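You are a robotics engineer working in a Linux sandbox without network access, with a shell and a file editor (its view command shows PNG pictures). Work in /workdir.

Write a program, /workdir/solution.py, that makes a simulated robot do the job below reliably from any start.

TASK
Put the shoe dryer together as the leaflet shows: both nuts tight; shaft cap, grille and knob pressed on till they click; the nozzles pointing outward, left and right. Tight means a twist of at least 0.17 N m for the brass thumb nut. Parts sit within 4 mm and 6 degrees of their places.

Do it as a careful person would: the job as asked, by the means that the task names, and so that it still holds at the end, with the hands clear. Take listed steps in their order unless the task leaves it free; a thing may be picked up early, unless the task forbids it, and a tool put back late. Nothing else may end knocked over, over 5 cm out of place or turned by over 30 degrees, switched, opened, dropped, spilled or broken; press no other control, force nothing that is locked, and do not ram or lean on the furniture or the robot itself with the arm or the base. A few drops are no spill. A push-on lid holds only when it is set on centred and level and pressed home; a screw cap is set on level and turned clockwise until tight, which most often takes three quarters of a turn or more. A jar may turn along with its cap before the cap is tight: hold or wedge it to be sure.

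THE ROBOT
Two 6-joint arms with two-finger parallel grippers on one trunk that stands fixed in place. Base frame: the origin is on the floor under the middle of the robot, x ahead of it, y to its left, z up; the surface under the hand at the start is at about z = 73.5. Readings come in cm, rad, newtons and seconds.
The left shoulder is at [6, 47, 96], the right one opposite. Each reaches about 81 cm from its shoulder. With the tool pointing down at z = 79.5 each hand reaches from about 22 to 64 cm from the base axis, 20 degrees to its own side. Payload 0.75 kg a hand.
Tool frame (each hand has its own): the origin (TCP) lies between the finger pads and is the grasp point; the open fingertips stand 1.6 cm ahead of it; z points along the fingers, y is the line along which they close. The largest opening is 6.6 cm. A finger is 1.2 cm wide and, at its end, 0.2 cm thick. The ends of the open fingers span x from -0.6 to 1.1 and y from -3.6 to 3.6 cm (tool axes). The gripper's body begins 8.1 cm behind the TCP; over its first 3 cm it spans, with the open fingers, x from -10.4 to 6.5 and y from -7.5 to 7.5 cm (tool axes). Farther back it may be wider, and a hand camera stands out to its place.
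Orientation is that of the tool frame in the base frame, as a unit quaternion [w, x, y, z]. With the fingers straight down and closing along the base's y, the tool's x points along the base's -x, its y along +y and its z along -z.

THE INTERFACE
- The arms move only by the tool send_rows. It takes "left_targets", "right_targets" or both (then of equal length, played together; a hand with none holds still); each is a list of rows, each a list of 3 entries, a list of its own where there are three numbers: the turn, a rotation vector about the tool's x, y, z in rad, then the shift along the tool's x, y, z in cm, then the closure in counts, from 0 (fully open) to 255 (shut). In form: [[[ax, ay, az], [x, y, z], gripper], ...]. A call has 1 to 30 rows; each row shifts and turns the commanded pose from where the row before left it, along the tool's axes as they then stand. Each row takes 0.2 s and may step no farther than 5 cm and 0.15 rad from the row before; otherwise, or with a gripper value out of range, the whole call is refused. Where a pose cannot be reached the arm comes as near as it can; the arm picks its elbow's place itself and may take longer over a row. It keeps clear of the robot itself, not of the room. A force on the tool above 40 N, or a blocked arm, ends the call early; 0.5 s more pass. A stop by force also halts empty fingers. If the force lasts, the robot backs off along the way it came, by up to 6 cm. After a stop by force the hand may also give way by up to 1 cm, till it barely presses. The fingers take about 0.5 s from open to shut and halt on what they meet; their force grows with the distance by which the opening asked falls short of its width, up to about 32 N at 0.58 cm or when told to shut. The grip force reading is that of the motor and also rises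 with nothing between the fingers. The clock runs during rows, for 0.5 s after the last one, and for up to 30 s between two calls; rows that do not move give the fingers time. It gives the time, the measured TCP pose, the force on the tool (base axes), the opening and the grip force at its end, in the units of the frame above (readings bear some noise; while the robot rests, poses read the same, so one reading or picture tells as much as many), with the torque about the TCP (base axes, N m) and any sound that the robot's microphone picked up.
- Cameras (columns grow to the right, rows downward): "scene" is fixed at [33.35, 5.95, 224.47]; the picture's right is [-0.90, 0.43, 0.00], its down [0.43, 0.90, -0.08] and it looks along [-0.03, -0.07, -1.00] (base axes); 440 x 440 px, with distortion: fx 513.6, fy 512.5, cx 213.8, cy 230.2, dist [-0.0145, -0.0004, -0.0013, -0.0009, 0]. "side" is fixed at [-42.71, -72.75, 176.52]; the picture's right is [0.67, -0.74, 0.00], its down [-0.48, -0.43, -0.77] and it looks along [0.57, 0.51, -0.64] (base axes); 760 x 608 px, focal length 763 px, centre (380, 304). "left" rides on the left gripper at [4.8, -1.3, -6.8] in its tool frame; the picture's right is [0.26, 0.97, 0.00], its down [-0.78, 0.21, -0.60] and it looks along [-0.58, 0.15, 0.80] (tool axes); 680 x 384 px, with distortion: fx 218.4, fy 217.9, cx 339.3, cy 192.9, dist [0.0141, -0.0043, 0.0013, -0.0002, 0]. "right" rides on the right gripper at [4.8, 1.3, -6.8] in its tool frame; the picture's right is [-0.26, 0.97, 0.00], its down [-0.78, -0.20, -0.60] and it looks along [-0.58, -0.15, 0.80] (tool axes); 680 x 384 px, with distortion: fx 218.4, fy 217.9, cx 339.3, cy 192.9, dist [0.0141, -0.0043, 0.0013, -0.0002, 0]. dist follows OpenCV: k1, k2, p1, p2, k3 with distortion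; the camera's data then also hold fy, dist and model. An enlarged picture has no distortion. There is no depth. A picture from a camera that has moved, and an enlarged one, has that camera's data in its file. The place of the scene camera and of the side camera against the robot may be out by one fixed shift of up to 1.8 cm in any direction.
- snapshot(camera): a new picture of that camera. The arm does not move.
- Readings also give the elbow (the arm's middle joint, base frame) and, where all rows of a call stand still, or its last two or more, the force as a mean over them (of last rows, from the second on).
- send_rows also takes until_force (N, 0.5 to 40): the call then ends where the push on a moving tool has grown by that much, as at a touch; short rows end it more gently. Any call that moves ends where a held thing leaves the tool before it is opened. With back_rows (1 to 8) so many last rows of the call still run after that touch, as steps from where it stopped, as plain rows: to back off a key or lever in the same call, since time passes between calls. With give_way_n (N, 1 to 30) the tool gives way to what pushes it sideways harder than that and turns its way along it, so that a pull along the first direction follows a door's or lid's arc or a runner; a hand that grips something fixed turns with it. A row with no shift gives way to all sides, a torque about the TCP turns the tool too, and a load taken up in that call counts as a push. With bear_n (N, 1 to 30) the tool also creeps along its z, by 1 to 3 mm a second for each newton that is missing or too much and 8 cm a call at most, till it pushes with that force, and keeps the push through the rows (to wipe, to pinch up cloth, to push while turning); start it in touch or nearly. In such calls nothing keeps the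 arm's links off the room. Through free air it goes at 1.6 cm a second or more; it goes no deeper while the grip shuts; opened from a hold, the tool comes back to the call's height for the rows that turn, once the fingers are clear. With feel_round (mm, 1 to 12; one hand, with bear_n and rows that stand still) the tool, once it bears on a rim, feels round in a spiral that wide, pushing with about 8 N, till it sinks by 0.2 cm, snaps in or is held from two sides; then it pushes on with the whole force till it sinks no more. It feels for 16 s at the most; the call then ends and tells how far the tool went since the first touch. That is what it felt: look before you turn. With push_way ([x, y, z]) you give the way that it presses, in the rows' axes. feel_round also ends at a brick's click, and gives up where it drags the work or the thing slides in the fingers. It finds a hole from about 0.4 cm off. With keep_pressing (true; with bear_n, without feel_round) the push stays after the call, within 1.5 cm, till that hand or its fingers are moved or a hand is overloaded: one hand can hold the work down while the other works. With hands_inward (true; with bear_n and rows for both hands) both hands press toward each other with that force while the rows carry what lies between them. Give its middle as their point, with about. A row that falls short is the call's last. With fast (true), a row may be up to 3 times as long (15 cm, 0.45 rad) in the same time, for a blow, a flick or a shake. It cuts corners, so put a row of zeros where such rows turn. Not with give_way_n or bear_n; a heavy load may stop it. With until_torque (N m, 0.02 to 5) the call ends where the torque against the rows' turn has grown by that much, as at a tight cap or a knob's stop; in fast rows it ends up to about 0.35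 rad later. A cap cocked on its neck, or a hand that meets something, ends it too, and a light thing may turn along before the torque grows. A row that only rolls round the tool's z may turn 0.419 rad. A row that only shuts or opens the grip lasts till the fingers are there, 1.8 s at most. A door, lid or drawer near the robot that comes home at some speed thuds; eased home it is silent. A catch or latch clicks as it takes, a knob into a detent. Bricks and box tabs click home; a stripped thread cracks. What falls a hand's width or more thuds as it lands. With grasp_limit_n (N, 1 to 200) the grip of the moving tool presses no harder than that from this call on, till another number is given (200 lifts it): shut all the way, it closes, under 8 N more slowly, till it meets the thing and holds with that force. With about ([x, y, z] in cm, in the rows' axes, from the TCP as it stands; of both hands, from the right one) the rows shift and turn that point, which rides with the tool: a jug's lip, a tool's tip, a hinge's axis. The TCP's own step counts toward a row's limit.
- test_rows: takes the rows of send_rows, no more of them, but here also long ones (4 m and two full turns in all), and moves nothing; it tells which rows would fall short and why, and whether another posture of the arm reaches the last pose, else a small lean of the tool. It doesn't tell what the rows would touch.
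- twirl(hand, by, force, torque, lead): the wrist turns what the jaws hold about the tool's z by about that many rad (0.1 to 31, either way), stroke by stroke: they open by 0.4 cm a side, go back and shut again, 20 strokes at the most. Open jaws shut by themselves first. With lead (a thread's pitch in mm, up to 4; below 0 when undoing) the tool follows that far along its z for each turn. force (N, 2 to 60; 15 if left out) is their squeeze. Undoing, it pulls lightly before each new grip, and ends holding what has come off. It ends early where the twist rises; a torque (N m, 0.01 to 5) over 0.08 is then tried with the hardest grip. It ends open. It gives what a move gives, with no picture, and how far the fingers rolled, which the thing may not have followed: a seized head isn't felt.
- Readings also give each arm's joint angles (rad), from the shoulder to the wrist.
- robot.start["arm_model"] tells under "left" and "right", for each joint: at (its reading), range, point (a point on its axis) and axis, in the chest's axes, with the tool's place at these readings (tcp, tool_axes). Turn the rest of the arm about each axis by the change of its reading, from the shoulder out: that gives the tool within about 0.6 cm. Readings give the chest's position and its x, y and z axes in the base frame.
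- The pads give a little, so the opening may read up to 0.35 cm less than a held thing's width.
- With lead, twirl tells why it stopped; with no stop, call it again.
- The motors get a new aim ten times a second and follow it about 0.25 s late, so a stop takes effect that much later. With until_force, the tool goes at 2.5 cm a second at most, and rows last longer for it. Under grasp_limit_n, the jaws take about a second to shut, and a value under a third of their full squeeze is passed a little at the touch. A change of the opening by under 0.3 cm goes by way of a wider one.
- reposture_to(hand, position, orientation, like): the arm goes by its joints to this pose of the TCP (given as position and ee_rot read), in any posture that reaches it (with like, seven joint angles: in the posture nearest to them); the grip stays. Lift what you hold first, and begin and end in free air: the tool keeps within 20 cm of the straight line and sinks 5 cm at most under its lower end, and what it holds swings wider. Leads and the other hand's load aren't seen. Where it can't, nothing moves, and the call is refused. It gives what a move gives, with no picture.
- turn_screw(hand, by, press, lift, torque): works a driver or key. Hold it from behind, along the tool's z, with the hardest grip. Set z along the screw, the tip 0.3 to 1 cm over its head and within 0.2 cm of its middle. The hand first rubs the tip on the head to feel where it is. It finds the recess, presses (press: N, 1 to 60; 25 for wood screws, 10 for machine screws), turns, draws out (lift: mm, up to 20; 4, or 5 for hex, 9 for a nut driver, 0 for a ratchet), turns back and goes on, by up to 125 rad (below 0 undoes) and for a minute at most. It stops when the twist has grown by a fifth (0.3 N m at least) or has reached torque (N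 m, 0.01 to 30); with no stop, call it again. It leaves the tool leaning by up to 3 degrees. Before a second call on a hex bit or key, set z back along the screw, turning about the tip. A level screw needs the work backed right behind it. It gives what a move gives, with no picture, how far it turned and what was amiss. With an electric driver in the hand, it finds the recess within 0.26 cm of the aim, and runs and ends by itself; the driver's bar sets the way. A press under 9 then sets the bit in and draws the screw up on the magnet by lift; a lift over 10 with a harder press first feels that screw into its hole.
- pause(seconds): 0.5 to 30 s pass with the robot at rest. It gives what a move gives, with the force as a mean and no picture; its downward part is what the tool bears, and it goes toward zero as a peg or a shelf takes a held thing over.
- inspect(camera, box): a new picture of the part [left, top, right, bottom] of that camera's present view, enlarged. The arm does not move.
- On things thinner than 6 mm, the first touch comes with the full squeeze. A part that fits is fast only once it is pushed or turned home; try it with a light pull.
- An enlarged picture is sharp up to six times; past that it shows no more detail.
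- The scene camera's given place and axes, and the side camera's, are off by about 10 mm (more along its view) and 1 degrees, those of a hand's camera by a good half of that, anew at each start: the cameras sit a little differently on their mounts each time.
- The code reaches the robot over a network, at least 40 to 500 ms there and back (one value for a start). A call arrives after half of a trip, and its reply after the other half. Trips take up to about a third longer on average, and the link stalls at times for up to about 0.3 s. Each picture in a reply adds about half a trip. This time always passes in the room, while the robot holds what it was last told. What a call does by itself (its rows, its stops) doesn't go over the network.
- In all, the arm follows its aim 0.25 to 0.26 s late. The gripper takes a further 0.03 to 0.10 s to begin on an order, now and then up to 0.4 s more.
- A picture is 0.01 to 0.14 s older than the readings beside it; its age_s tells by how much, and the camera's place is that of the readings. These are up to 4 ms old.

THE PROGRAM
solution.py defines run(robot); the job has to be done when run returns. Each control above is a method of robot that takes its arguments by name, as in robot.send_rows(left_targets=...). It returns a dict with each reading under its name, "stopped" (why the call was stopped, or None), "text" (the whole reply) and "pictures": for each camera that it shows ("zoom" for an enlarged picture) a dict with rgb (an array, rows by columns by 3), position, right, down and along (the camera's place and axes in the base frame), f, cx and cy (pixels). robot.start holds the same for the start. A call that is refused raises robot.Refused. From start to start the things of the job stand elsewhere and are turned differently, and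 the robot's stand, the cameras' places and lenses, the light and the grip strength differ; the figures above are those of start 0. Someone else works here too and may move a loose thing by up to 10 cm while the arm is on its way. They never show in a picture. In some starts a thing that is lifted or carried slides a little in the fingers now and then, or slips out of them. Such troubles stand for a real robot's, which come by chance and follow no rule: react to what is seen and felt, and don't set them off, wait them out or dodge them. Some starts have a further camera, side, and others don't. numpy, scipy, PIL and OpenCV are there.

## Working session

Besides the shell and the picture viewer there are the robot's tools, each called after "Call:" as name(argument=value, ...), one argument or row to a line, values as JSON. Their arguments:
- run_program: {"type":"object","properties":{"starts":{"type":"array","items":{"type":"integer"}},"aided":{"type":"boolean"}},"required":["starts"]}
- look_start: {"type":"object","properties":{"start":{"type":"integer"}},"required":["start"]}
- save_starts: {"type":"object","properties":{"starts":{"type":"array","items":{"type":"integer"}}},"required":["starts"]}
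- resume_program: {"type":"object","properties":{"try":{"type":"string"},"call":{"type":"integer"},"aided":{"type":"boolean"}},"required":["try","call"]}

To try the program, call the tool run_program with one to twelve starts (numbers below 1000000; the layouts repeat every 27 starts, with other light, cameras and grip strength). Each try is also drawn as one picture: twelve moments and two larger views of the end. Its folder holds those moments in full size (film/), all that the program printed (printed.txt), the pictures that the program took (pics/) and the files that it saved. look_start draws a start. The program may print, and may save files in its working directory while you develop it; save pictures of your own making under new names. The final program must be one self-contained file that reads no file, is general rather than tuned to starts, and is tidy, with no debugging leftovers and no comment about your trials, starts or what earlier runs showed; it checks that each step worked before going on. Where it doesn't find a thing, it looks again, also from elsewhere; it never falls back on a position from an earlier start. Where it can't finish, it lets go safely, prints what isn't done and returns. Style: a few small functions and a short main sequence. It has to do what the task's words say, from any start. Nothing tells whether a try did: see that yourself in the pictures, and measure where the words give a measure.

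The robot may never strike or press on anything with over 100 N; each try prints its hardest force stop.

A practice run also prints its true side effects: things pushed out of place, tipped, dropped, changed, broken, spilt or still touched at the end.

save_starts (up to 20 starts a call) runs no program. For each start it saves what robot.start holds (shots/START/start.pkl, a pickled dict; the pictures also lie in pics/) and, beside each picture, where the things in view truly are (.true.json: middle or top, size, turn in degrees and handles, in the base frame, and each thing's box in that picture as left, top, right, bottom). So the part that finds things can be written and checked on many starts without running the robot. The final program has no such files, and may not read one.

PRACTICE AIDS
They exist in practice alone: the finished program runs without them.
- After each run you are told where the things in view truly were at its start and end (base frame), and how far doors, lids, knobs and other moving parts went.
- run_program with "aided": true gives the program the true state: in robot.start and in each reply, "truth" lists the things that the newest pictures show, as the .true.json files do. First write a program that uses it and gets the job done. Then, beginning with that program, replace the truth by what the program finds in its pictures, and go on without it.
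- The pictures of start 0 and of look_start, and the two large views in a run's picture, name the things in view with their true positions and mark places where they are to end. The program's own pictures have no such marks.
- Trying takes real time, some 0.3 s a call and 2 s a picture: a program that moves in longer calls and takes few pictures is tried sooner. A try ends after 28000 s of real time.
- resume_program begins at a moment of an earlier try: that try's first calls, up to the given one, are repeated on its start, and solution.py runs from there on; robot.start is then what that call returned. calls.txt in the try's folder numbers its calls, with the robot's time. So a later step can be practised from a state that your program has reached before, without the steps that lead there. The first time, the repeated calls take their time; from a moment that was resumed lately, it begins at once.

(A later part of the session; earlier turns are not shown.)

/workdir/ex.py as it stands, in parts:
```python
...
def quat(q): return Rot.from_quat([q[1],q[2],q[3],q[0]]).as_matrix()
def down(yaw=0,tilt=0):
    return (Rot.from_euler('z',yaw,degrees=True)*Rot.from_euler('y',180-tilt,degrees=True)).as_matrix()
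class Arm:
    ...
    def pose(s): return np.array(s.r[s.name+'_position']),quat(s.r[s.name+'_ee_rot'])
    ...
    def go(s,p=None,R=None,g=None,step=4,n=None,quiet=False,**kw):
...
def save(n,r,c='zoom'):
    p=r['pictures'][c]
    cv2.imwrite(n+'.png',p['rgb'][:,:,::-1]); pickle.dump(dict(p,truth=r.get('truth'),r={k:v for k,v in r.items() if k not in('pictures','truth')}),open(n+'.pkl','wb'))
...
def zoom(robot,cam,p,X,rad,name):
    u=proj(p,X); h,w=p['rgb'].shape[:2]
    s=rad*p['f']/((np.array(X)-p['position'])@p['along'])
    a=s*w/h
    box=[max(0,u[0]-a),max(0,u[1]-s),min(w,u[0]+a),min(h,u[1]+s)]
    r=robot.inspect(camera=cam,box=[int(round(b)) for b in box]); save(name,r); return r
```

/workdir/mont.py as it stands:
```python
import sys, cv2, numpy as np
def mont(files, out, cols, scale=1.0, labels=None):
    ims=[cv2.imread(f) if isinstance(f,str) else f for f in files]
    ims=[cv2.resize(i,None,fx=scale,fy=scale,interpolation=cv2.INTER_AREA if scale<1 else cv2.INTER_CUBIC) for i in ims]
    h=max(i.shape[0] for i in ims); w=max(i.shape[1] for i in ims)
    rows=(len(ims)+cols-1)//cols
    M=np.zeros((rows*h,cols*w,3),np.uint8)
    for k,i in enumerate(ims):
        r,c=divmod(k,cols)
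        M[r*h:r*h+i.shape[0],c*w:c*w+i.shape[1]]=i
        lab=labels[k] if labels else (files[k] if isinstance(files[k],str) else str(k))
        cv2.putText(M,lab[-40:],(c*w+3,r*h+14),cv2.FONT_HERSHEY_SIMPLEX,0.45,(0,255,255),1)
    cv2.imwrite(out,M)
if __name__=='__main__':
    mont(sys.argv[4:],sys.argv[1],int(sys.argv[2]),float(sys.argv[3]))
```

```bash
cd /workdir; d=$(ls -d runs/* | tail -1); cat $d/printed.txt; cd $d; python3 ../../mont.py ../../v/a.png 4 1 sc_*.png; python3 ../../mont.py ../../v/b.png 3 0.8 sd_*.png;  python3 ../../mont.py ../../v/c.png 3 1 l?.png r?.png g*.png
```

```text
left cmd [ 25.  65. 105.] err [-0.24 -0.47 -0.06] rot [-0.57 -0.46 -0.23] F [-1.6, -2.8, -1.8] w 6.6 0.0 None t 2.7 0.9s
right cmd [ 25. -65. 105.] err [-0.3   0.25 -0.71] rot [1.26 0.23 0.23] F [-1.2, 2.2, -1.5] w 6.61 0.1 None t 6.1 1.2s
left cmd [42.   6.5 90. ] err [-0.3   0.17  0.21] rot [ 0.34 -0.34 -0.11] F [-4.0, 3.9, -0.8] w 6.6 0.1 None t 13.3 1.3s
left cmd [42.   6.5 98. ] err [-0.16 -0.03  0.05] rot [ 0.34 -0.34  0.  ] F [-5.2, 6.2, -2.5] w 6.6 0.1 None t 14.5 0.4s
left cmd [42.   6.5 86. ] err [ 0.13 -0.07  0.66] rot [-0.05 -0.77  0.25] F [0.7, -0.9, 2.5] w 6.6 0.1 None t 16.8 0.8s
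left cmd [42.   6.5 94. ] err [-0.2   0.28 -2.39] rot [2.12 1.16 0.1 ] F [0.2, 0.3, -1.7] w 6.6 0.1 None t 18.0 0.4s
left cmd [50. 38. 86.] err [-0.18 -0.32 -0.2 ] rot [ 0.    0.34 -0.46] F [3.8, -0.5, 0.2] w 6.6 0.2 None t 20.4 0.8s
left cmd [50. 38. 94.] err [-0.39 -0.08 -1.39] rot [ 0.23  1.83 -0.23] F [-0.7, 0.5, -2.1] w 6.6 0.1 None t 21.6 0.4s
left cmd [30. 34. 86.] err [ 0.35 -0.07 -0.06] rot [0.23 0.46 0.11] F [3.1, -1.3, -1.2] w 6.6 0.0 None t 23.4 0.6s
left cmd [30. 34. 94.] err [-0.29  0.08 -0.75] rot [0.46 0.8  0.11] F [-0.5, 0.6, -2.3] w 6.6 0.1 None t 24.6 0.4s
left cmd [30. 20. 82.] err [0.01 0.29 0.47] rot [ 0.34 -0.23  0.11] F [-1.6, 2.6, 0.4] w 6.6 0.0 None t 26.2 0.6s
left cmd [30. 20. 90.] err [-0.25  0.23 -0.95] rot [1.38 0.57 0.11] F [-0.3, 0.6, -1.8] w 6.6 0.0 None t 27.4 0.5s
left cmd [26. 10. 82.] err [0.04 0.44 0.3 ] rot [ 0.57 -0.46  0.11] F [-0.9, 3.0, 1.2] w 6.6 0.0 None t 28.8 0.7s
left cmd [26. 10. 90.] err [-0.05  0.38 -1.4 ] rot [2.06 0.34 0.11] F [-0.8, 0.3, -2.5] w 6.6 0.0 None t 29.9 0.5s
left cmd [ 25.  65. 105.] err [-0.46 -0.25 -0.2 ] rot [-0.69 -0.57 -0.11] F [-2.0, -1.6, -2.4] w 6.6 0.2 None t 33.5 1.2s
right cmd [ 24. -10. 100.] err [-0.11 -0.46  0.1 ] rot [ 0.46 -0.11  0.11] F [-1.6, -3.0, -1.7] w 6.61 0.1 None t 37.0 1.4s
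right cmd [ 24. -10.  82.] err [-0.07  0.27  0.89] rot [ 0.69 -0.34  0.23] F [0.4, -0.5, 0.9] w 6.61 0.1 None t 38.6 0.7s
right cmd [ 24. -10. 100.] err [ 0.05 -0.09 -0.99] rot [-1.38  0.46 -0.23] F [-0.6, -0.6, -1.5] w 6.61 0.1 None t 40.4 0.8s
right cmd [ 44. -20. 100.] err [-0.34 -0.06  0.35] rot [0.34 0.   0.  ] F [-3.4, -3.2, -1.9] w 6.61 0.0 None t 42.2 0.6s
right cmd [ 44. -20.  92.] err [0.13 0.25 0.75] rot [ 0.57 -0.34  0.11] F [1.3, 0.4, 2.0] w 6.61 0.1 None t 43.2 0.4s
right cmd [ 44. -20. 100.] err [ 0.02  0.09 -1.53] rot [-0.8  1.6 -0. ] F [-0.7, -0.3, -1.3] w 6.61 0.0 None t 44.4 0.5s
right cmd [ 44. -20. 100.] err [ 0.05  0.1  -1.35] rot [-0.69  1.49 -0.  ] F [2.0, 0.8, -0.9] w 3.31 0.0 None t 46.0 0.8s
right cmd [ 44. -20. 100.] err [ 0.11  0.11 -1.26] rot [-0.69  1.38 -0.  ] F [0.2, -0.8, -2.4] w 0.0 25.5 None t 47.8 0.9s
```

View /workdir/v/a.png

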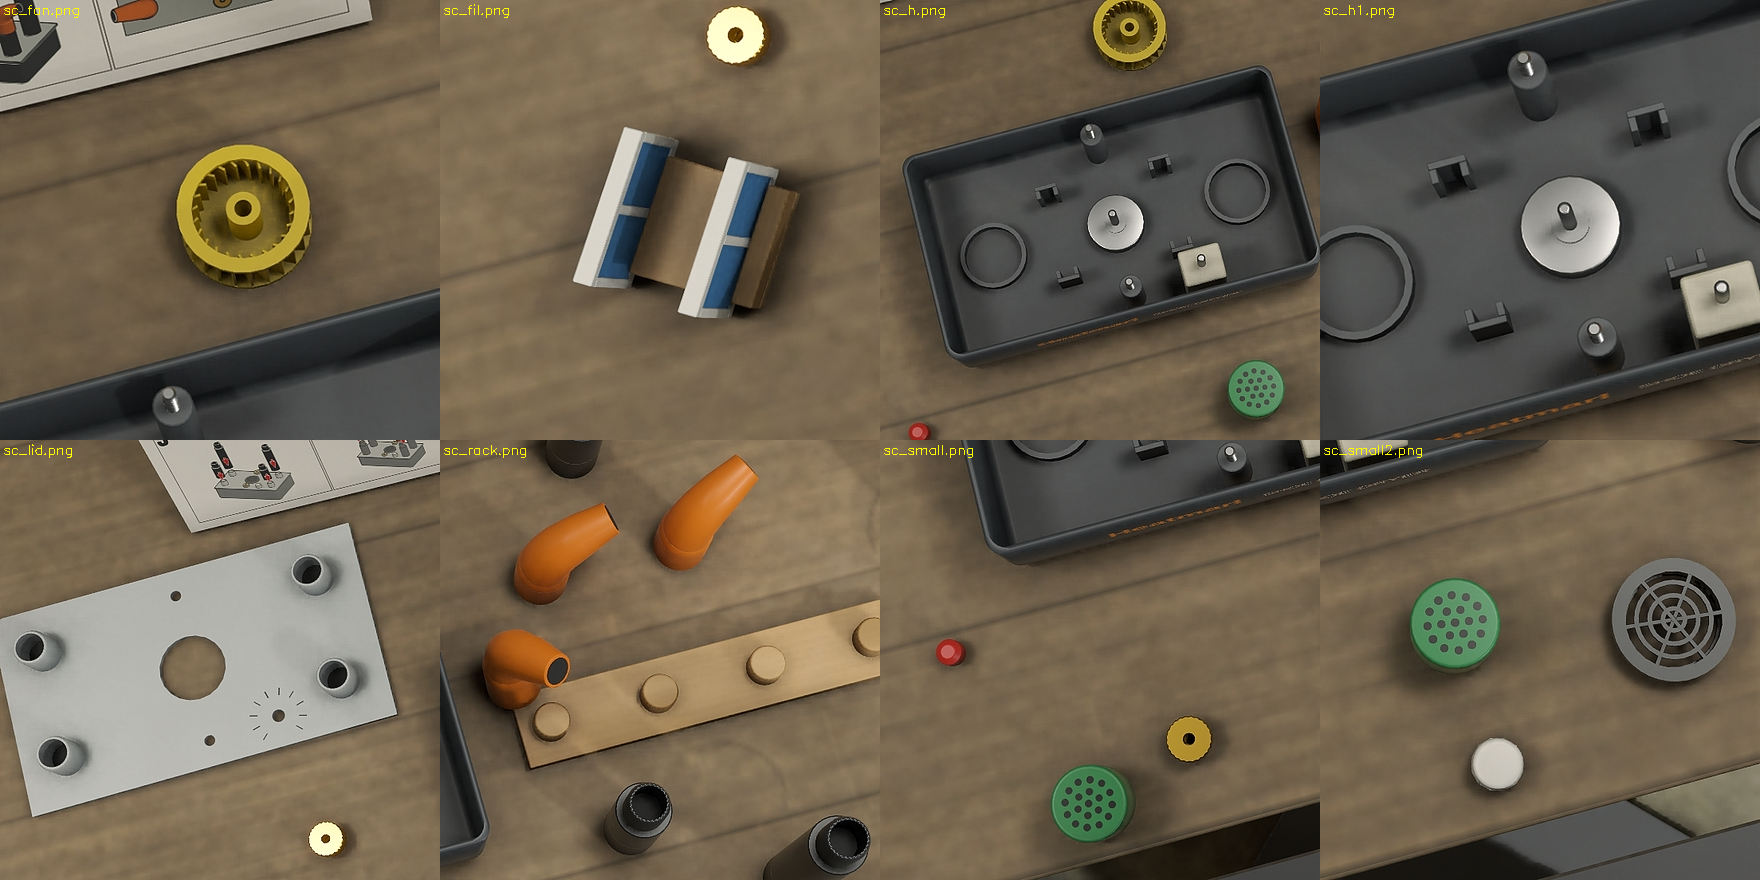

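View /workdir/v/b.png

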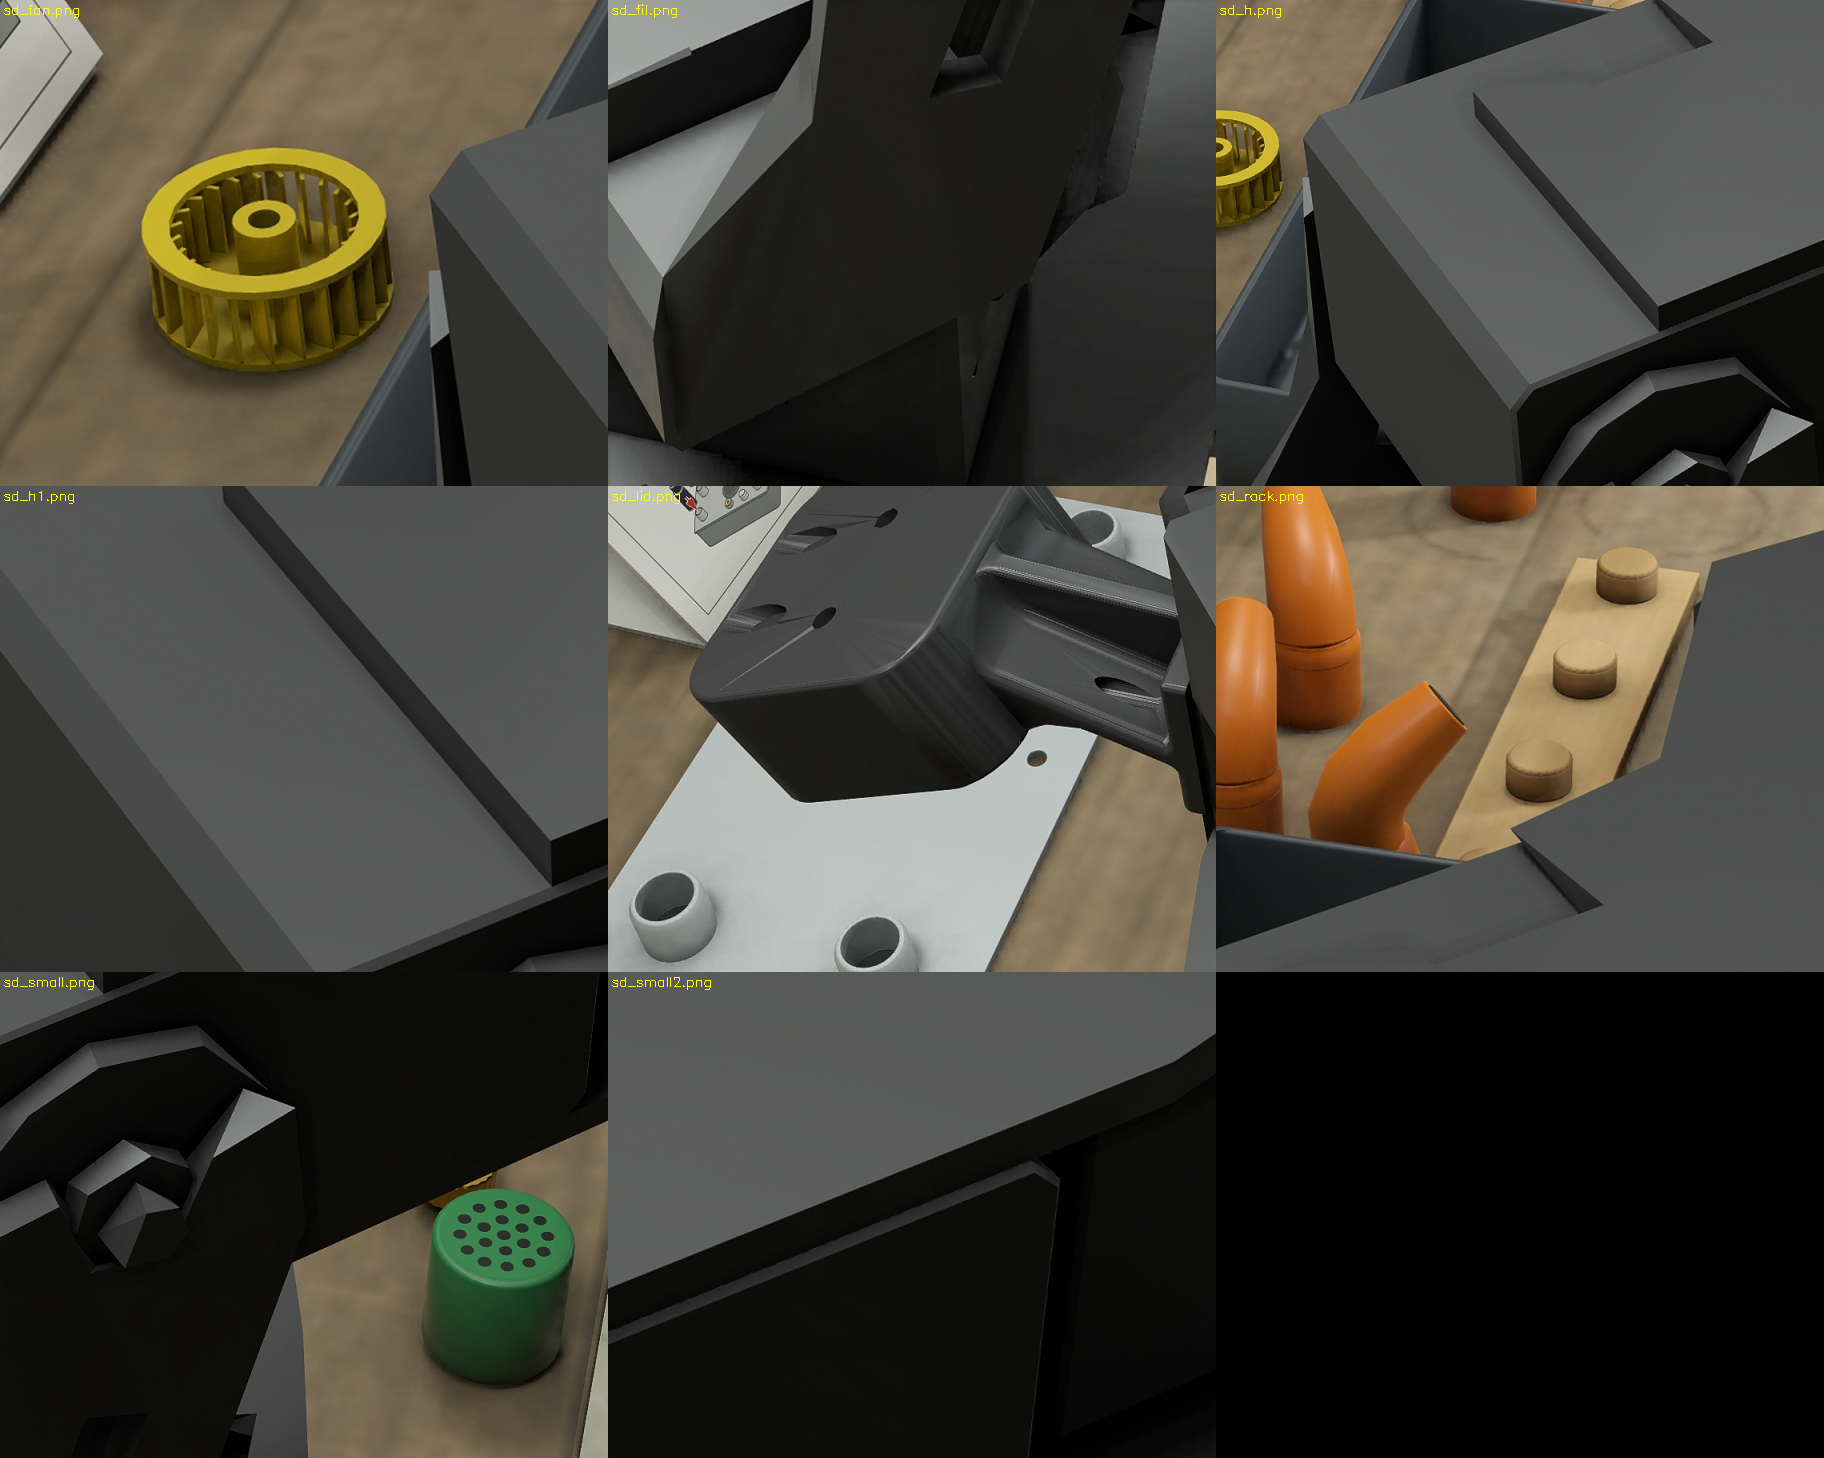

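View /workdir/v/c.png

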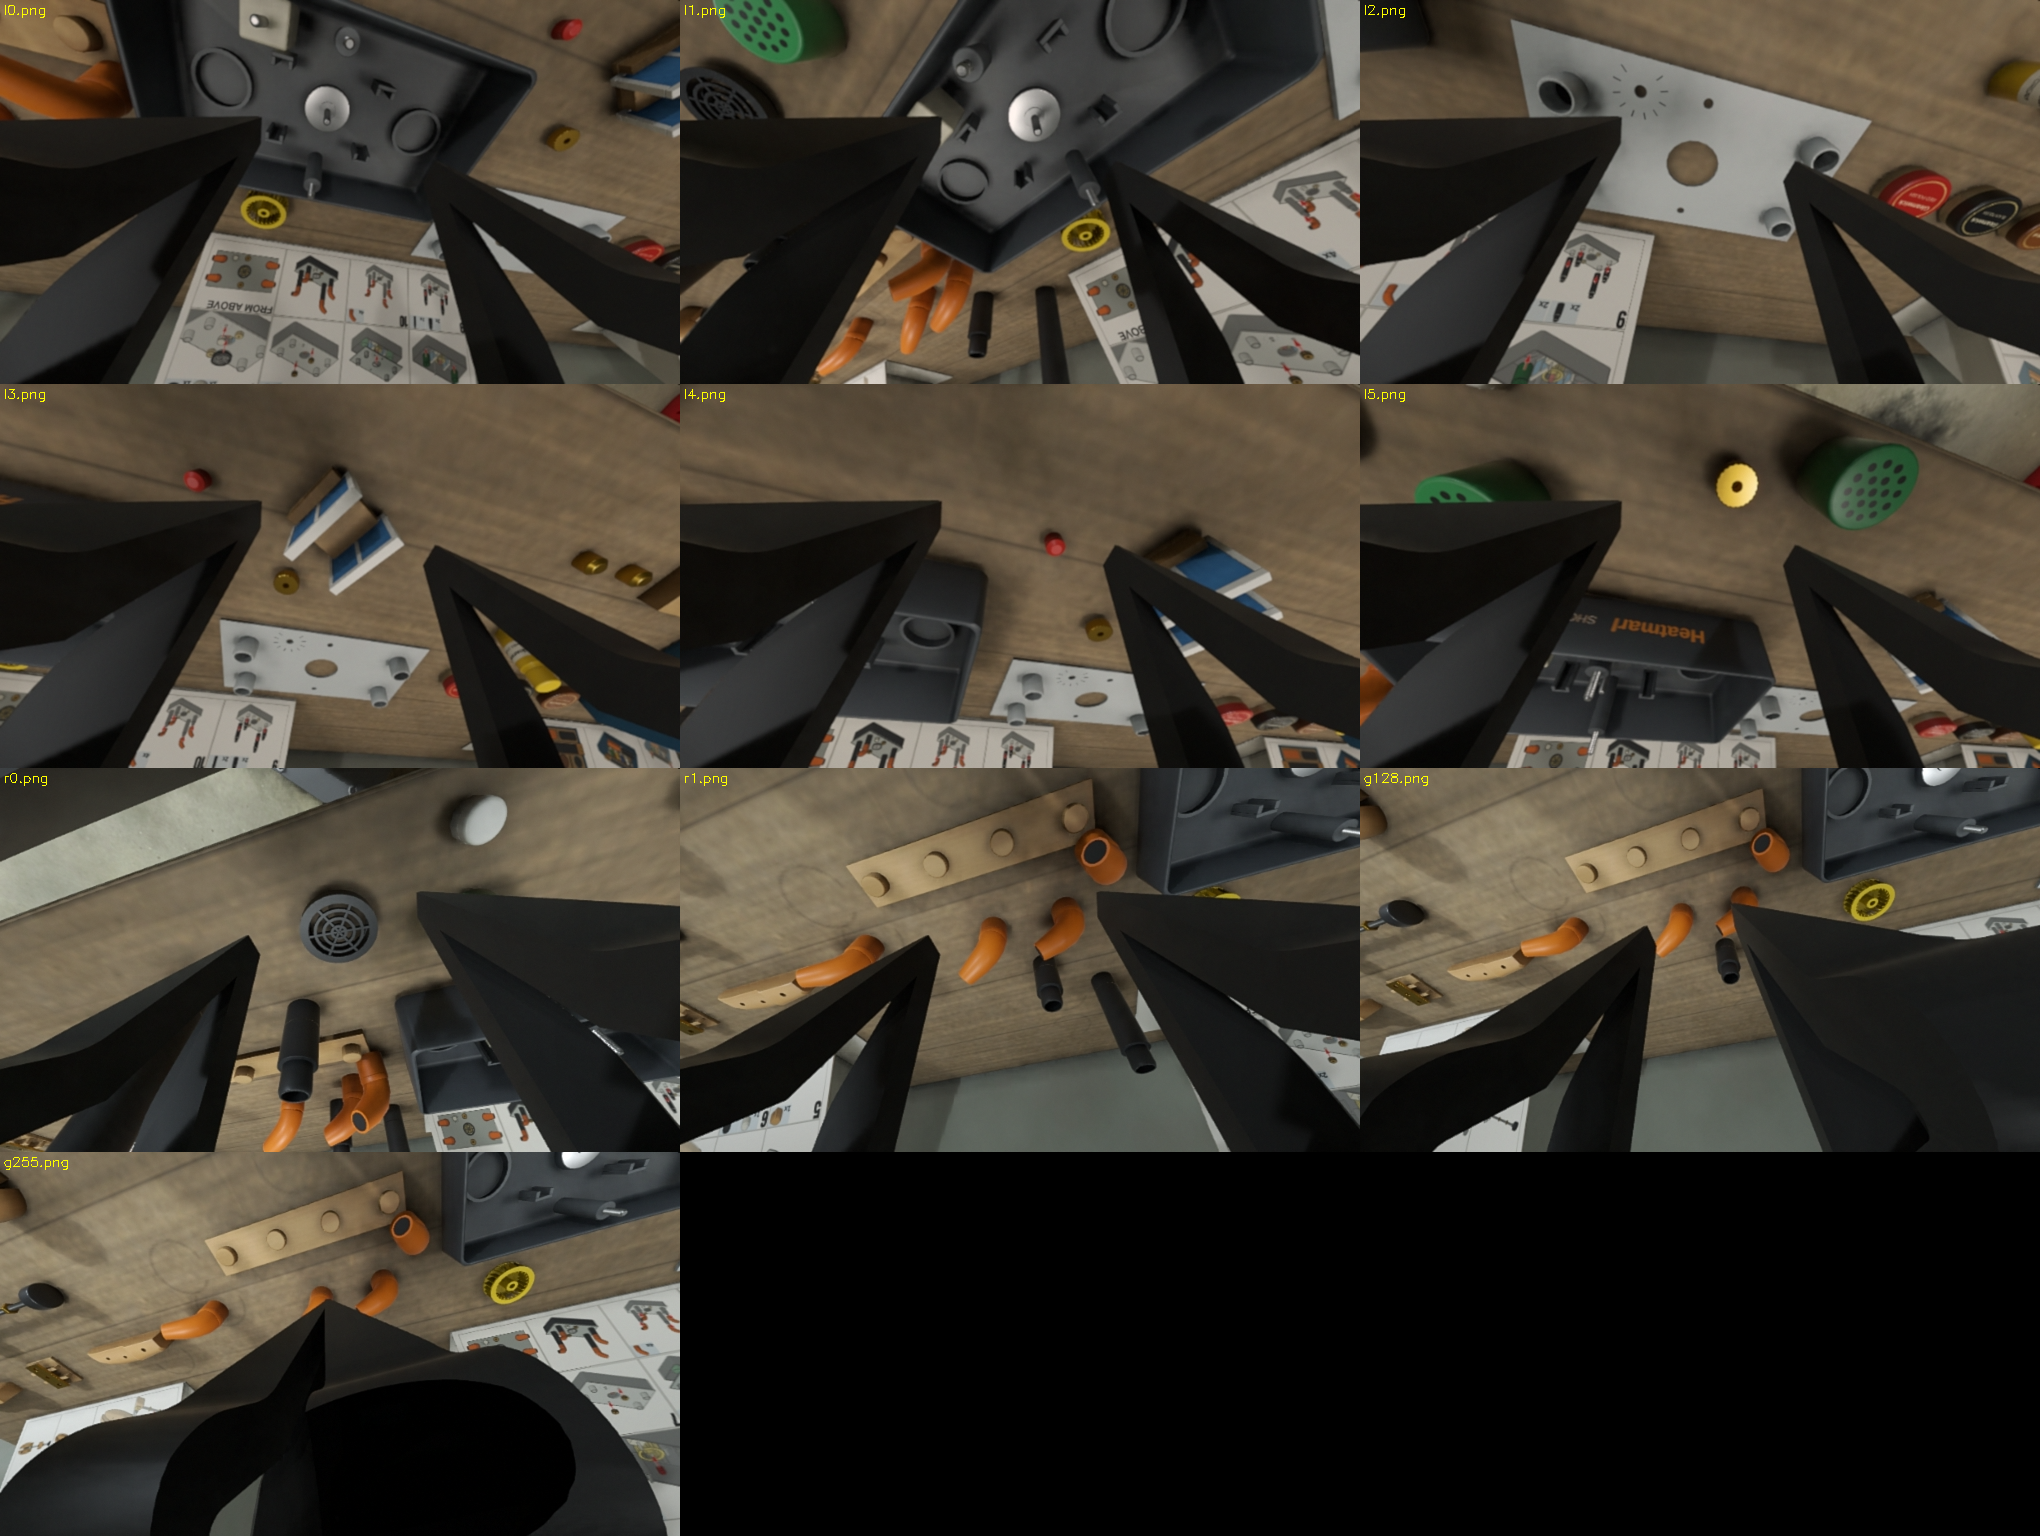

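```bash
cd /workdir; cat ex.py > solution.py; cat >> solution.py <<'EOF'
def run(robot):
    L=Arm(robot,'left');R=Arm(robot,'right')
    r=L.go([25,65,105],down(0),quiet=True)
    r=robot.snapshot(camera='scene'); ps=r['pictures']['scene']
    for i,(roll,g) in enumerate([(0,0),(0,255),(90,0),(180,0)]):
        R.go([45,-5,125],down(50,90)@Rot.from_euler('z',roll-(360 if roll>180 else 0),degrees=True).as_matrix(),g=g,quiet=True); R.go(n=4)
        p,Q=R.pose()
        zoom(robot,'scene',ps,p-7*Q[:,2],14,'gr%d'%i)
    R.go(R=down(50,90)@Rot.from_euler('z',90,degrees=True).as_matrix(),quiet=True)
    R.go([25,-65,105],down(0),g=0,quiet=True)
    L.go([36.7,12,95],down(-90),g=130,quiet=True)
    L.go([36.7,12,80],step=2); 
    r=robot.snapshot(camera='left'); save('l0',r,'left')
    L.go(g=255,n=4)
    L.go([36.7,20,80],step=1)
    L.go([33,22,80],down(-50),n=12)
    L.go(g=130,n=3)
    L.go([33,22,100])
    r=robot.snapshot(camera='scene')
EOF
```

```text
(no output)
```

Call:
run_program(
  starts=[2],
)

```text
start 2: the program ran to its end; ended at 43 s after 25 calls; force stops 0; side effects: none; picture: runs/006_start2/film.png
truly, at the start (base frame, cm): dryer housing middle [44.0, 6.5, 77.5], turned -90.0 degrees; yellow fan wheel middle [58.0, 1.8, 74.6], turned -73.0 degrees; blue filter middle [34.5, 37.1, 76.5], turned -31.0 degrees; green charcoal pot middle [29.4, -0.1, 75.6], turned -158.0 degrees; blue filter middle [32.2, 33.3, 76.5], turned -31.0 degrees; green charcoal pot middle [23.1, 18.3, 75.6], turned 163.0 degrees; dryer lid middle [55.6, 38.6, 74.8], turned -89.0 degrees; long air tube middle [30.3, -24.8, 80.6], turned 1.0 degrees; orange nozzle middle [46.5, -11.9, 77.9], turned -145.0 degrees; long air tube middle [66.8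, -11.3, 80.6], turned 71.0 degrees; orange nozzle middle [53.2, -16.5, 77.1], turned -80.0 degrees; short air tube middle [60.6, -19.4, 77.6], turned -15.0 degrees; orange nozzle middle [53.5, -25.6, 77.1], turned -64.0 degrees; short air tube middle [35.9, -16.1, 77.6], turned 123.0 degrees; orange nozzle middle [50.0, -42.2, 77.1], turned -108.0 degrees; red shaft cap middle [32.9, 24.0, 74.2], turned -63.0 degrees
truly, at the end (base frame, cm): dryer housing middle [41.6, 16.6, 77.5], turned -82.0 degrees; yellow fan wheel middle [58.0, 1.8, 74.6], turned -73.0 degrees; blue filter middle [34.5, 37.1, 76.5], turned -31.0 degrees; green charcoal pot middle [29.4, -0.1, 75.6], turned -158.0 degrees; blue filter middle [32.2, 33.3, 76.5], turned -31.0 degrees; green charcoal pot middle [23.1, 18.3, 75.6], turned 163.0 degrees; dryer lid middle [55.9, 42.6, 74.8], turned -106.0 degrees; long air tube middle [30.3, -24.8, 80.6], turned 1.0 degrees; orange nozzle middle [46.5, -11.9, 77.9], turned -145.0 degrees; long air tube middle [66.8, -11.3, 80.6], turned 71.0 degrees; orange nozzle middle [53.2, -16.5, 77.1], turned -80.0 degrees; short air tube middle [60.6, -19.4, 77.6], turned -15.0 degrees; orange nozzle middle [53.5, -25.6, 77.1], turned -64.0 degrees; short air tube middle [35.9, -16.1, 77.6], turned 123.0 degrees; orange nozzle middle [50.0, -42.2, 77.1], turned -108.0 degrees; red shaft cap middle [32.2, 24.0, 74.2], turned -59.0 degrees
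right cmd [ 45.  -5. 125.] err [-1.05 -0.55 -1.16] rot [-2.3   4.74 -2.13] F [-1.5, -1.9, -0.6] w 6.61 0.1 None t 7.4 0.4s
right cmd [ 45.  -5. 125.] err [-1.   -0.56 -0.97] rot [-1.87  4.59 -2.13] F [0.8, 0.1, 1.1] w 0.0 23.7 None t 10.2 0.7s
right cmd [ 45.  -5. 125.] err [-0.95 -0.55 -1.08] rot [-2.08  4.72 -1.79] F [-1.0, -1.2, 0.5] w 6.57 0.1 None t 14.8 0.5s
right cmd [ 45.  -5. 125.] err [-0.85 -0.62 -1.08] rot [-2.61  3.88 -1.98] F [-0.9, -1.6, 0.1] w 6.57 0.0 None t 19.6 0.5s
left cmd [36.7 12.  80. ] err [ 0.35 -0.19  0.68] rot [-0.24 -0.57 -0.08] F [0.6, -1.3, 1.4] w 3.19 0.1 None t 32.5 1.2s
left cmd [36.7 12.  80. ] err [ 0.05 -0.2   0.55] rot [ 0.   -0.32 -0.4 ] F [-2.8, 1.2, 11.5] w 0.38 33.2 None t 34.3 0.9s
left cmd [36.7 20.  80. ] err [-0.13 -1.55  0.55] rot [-1.05 -1.05 -2.19] F [3.1, -15.5, 5.5] w 0.38 32.9 None t 36.5 1.4s
left cmd [33. 22. 80.] err [ 0.7  -0.85  0.53] rot [-0.77 -1.66 -4.  ] F [7.6, -11.0, 5.3] w 1.11 33.4 None t 39.5 2.8s
left cmd [33. 22. 80.] err [ 0.2  -0.08  0.17] rot [-0.19 -0.42 -0.16] F [2.0, -0.9, 0.3] w 3.28 0.2 None t 41.0 0.7s
left cmd [ 33.  22. 100.] err [-0.02  0.19 -0.94] rot [ 1.16  0.85 -0.05] F [-0.4, 0.1, -2.5] w 3.28 0.1 None t 42.5 0.6s
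```

```bash
cd /workdir; d=$(ls -d runs/* | tail -1); cd $d; cat > /workdir/grid.py <<'EOF'
import sys; sys.path.insert(0,'/workdir')
import pickle,numpy as np,cv2
from ex import *
from mont import mont
ims=[]
for i,ax in enumerate([1,1,0,1]):
    p=pickle.load(open('gr%d.pkl'%i,'rb')); r=p['r']; P=np.array(r['right_position']); Q=quat(r['right_ee_rot'])
    s=20; u=np.arange(-13*s,13*s)/s; v=np.arange(-20*s,4*s)/s
    U,V=np.meshgrid(u,v); X=P+U[...,None]*Q[:,ax]+V[...,None]*Q[:,2]
    d=X-p['position']; z=d@p['along']
    mx=p['cx']+p['f']*(d@p['right'])/z; my=p['cy']+p['f']*(d@p['down'])/z
    im=cv2.remap(p['rgb'][:,:,::-1],mx.astype('f4'),my.astype('f4'),cv2.INTER_CUBIC); im=(255*(im/255.)**0.6).astype('u1')
    for a in range(-12,13,2):
        for b in range(-20,4,2): cv2.circle(im,(int((a+13)*s),int((b+20)*s)),3 if a==0 or b==0 else 1,(0,255,255),-1)
    ims.append(im)
mont(ims,'/workdir/v/a.png',2)
EOF
python3 /workdir/grid.py
```

```text
Traceback (most recent call last):
  File "/workdir/grid.py", line 7, in <module>
    p=pickle.load(open('gr%d.pkl'%i,'rb')); r=p['r']; P=np.array(r['right_position']); Q=quat(r['right_ee_rot'])
                                                                 ~^^^^^^^^^^^^^^^^^^
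KeyError: 'right_position'
```

View /workdir/v/a.png

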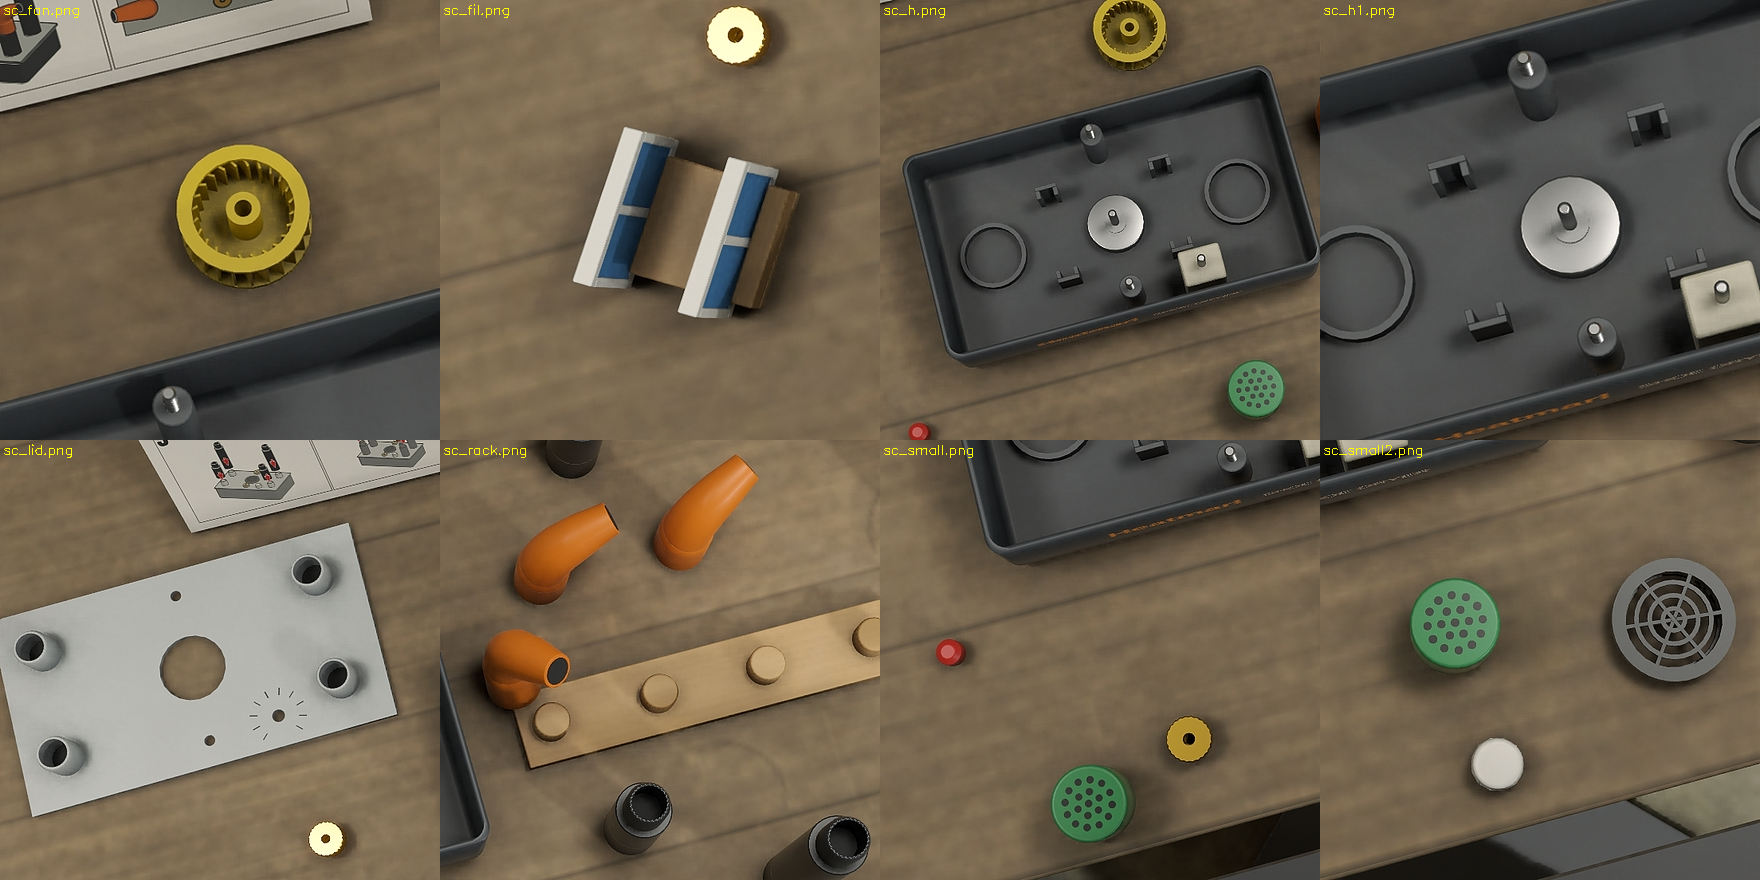

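```bash
cd /workdir; d=$(ls -d runs/* | tail -1); cd $d; sed -i "s|r=p\['r'\]; P=np.array(r\['right_position'\]); Q=quat(r\['right_ee_rot'\])|P=np.array([44,-5.55,123.9]); Q=Rot.from_rotvec([-2.1,4.6,-2.0],degrees=True).as_matrix()@down(50,90)@Rot.from_euler('z',[0,0,90,180][i],degrees=True).as_matrix()|" /workdir/grid.py; python3 /workdir/grid.py
```

```text
(no output)
```

View /workdir/v/a.png

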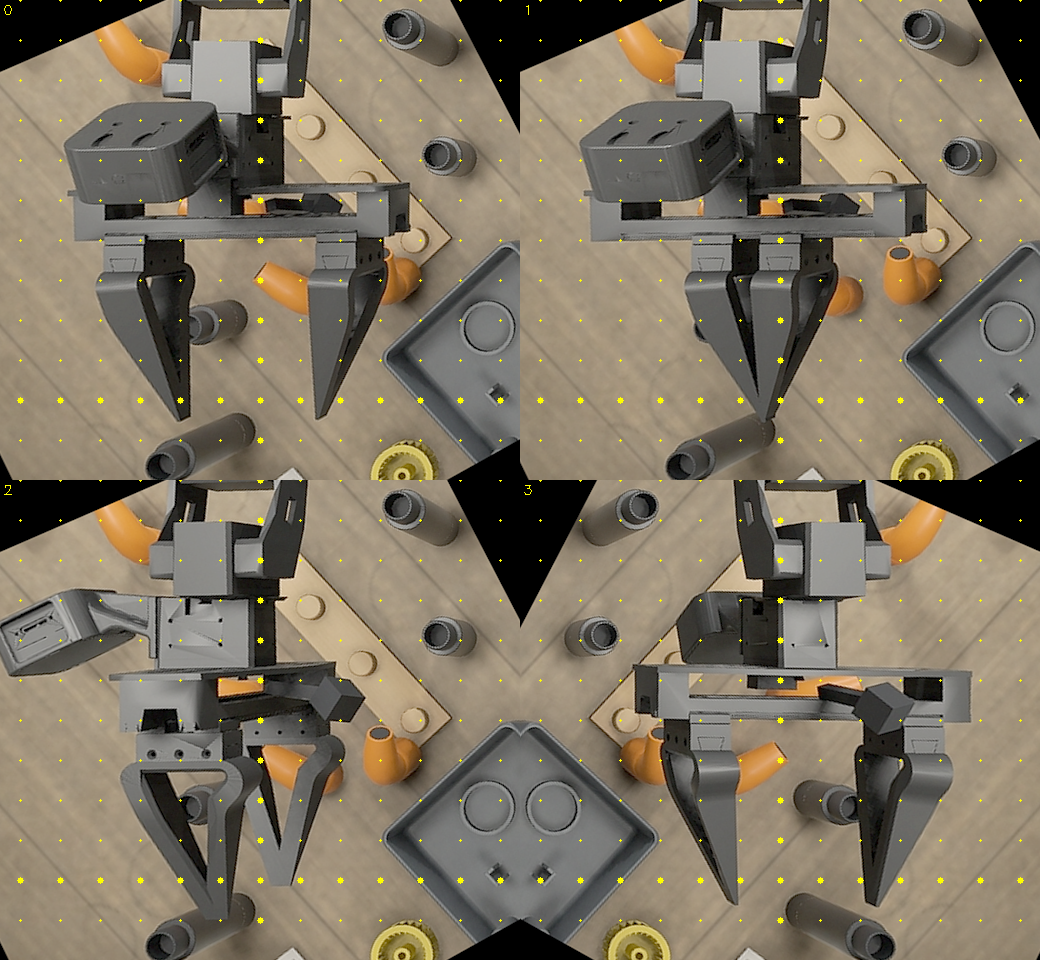

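```bash
cd /workdir; cat > rect.py <<'EOF'
import sys; sys.path.insert(0,'/workdir')
import pickle,numpy as np,cv2
from ex import *
from mont import mont
def rectify(p,c,yaw,z,wx,wy,s=30,step=1):
    u=np.arange(-wx*s,wx*s)/s; v=-np.arange(-wy*s,wy*s)/s
    U,V=np.meshgrid(u,v); a=np.radians(yaw)
    X=np.stack([c[0]+U*np.cos(a)-V*np.sin(a),c[1]+U*np.sin(a)+V*np.cos(a),0*U+z],-1)
    d=X-p['position']; zz=d@p['along']
    mx=p['cx']+p['f']*(d@p['right'])/zz; my=p['cy']+p['f']*(d@p['down'])/zz
    im=cv2.remap(p['rgb'][:,:,::-1],mx.astype('f4'),my.astype('f4'),cv2.INTER_CUBIC); im=(255*(im/255.)**0.7).astype('u1')
    for a in np.arange(-int(wx),wx,step):
        for b in np.arange(-int(wy),wy,step): cv2.circle(im,(int((a+wx)*s),int((b+wy)*s)),2 if a%5==0 and b%5==0 else 0,(0,255,255),-1)
    return im
if __name__=='__main__':
    ld=lambda n:pickle.load(open('runs/005_start2/'+n+'.pkl','rb'))
    mont([rectify(ld('sc_h'),(44,6.5),-90,74.3,16,11),rectify(ld('sc_h'),(44,6.5),-90,79.8,16,11),rectify(ld('sc_lid'),(55.6,38.6),-89,73.9,16,11),rectify(ld('sc_small2'),(27,-5),-90,74.6,16,11)],'v/a.png',2)
EOF
python3 rect.py
```

```text
(no output)
```

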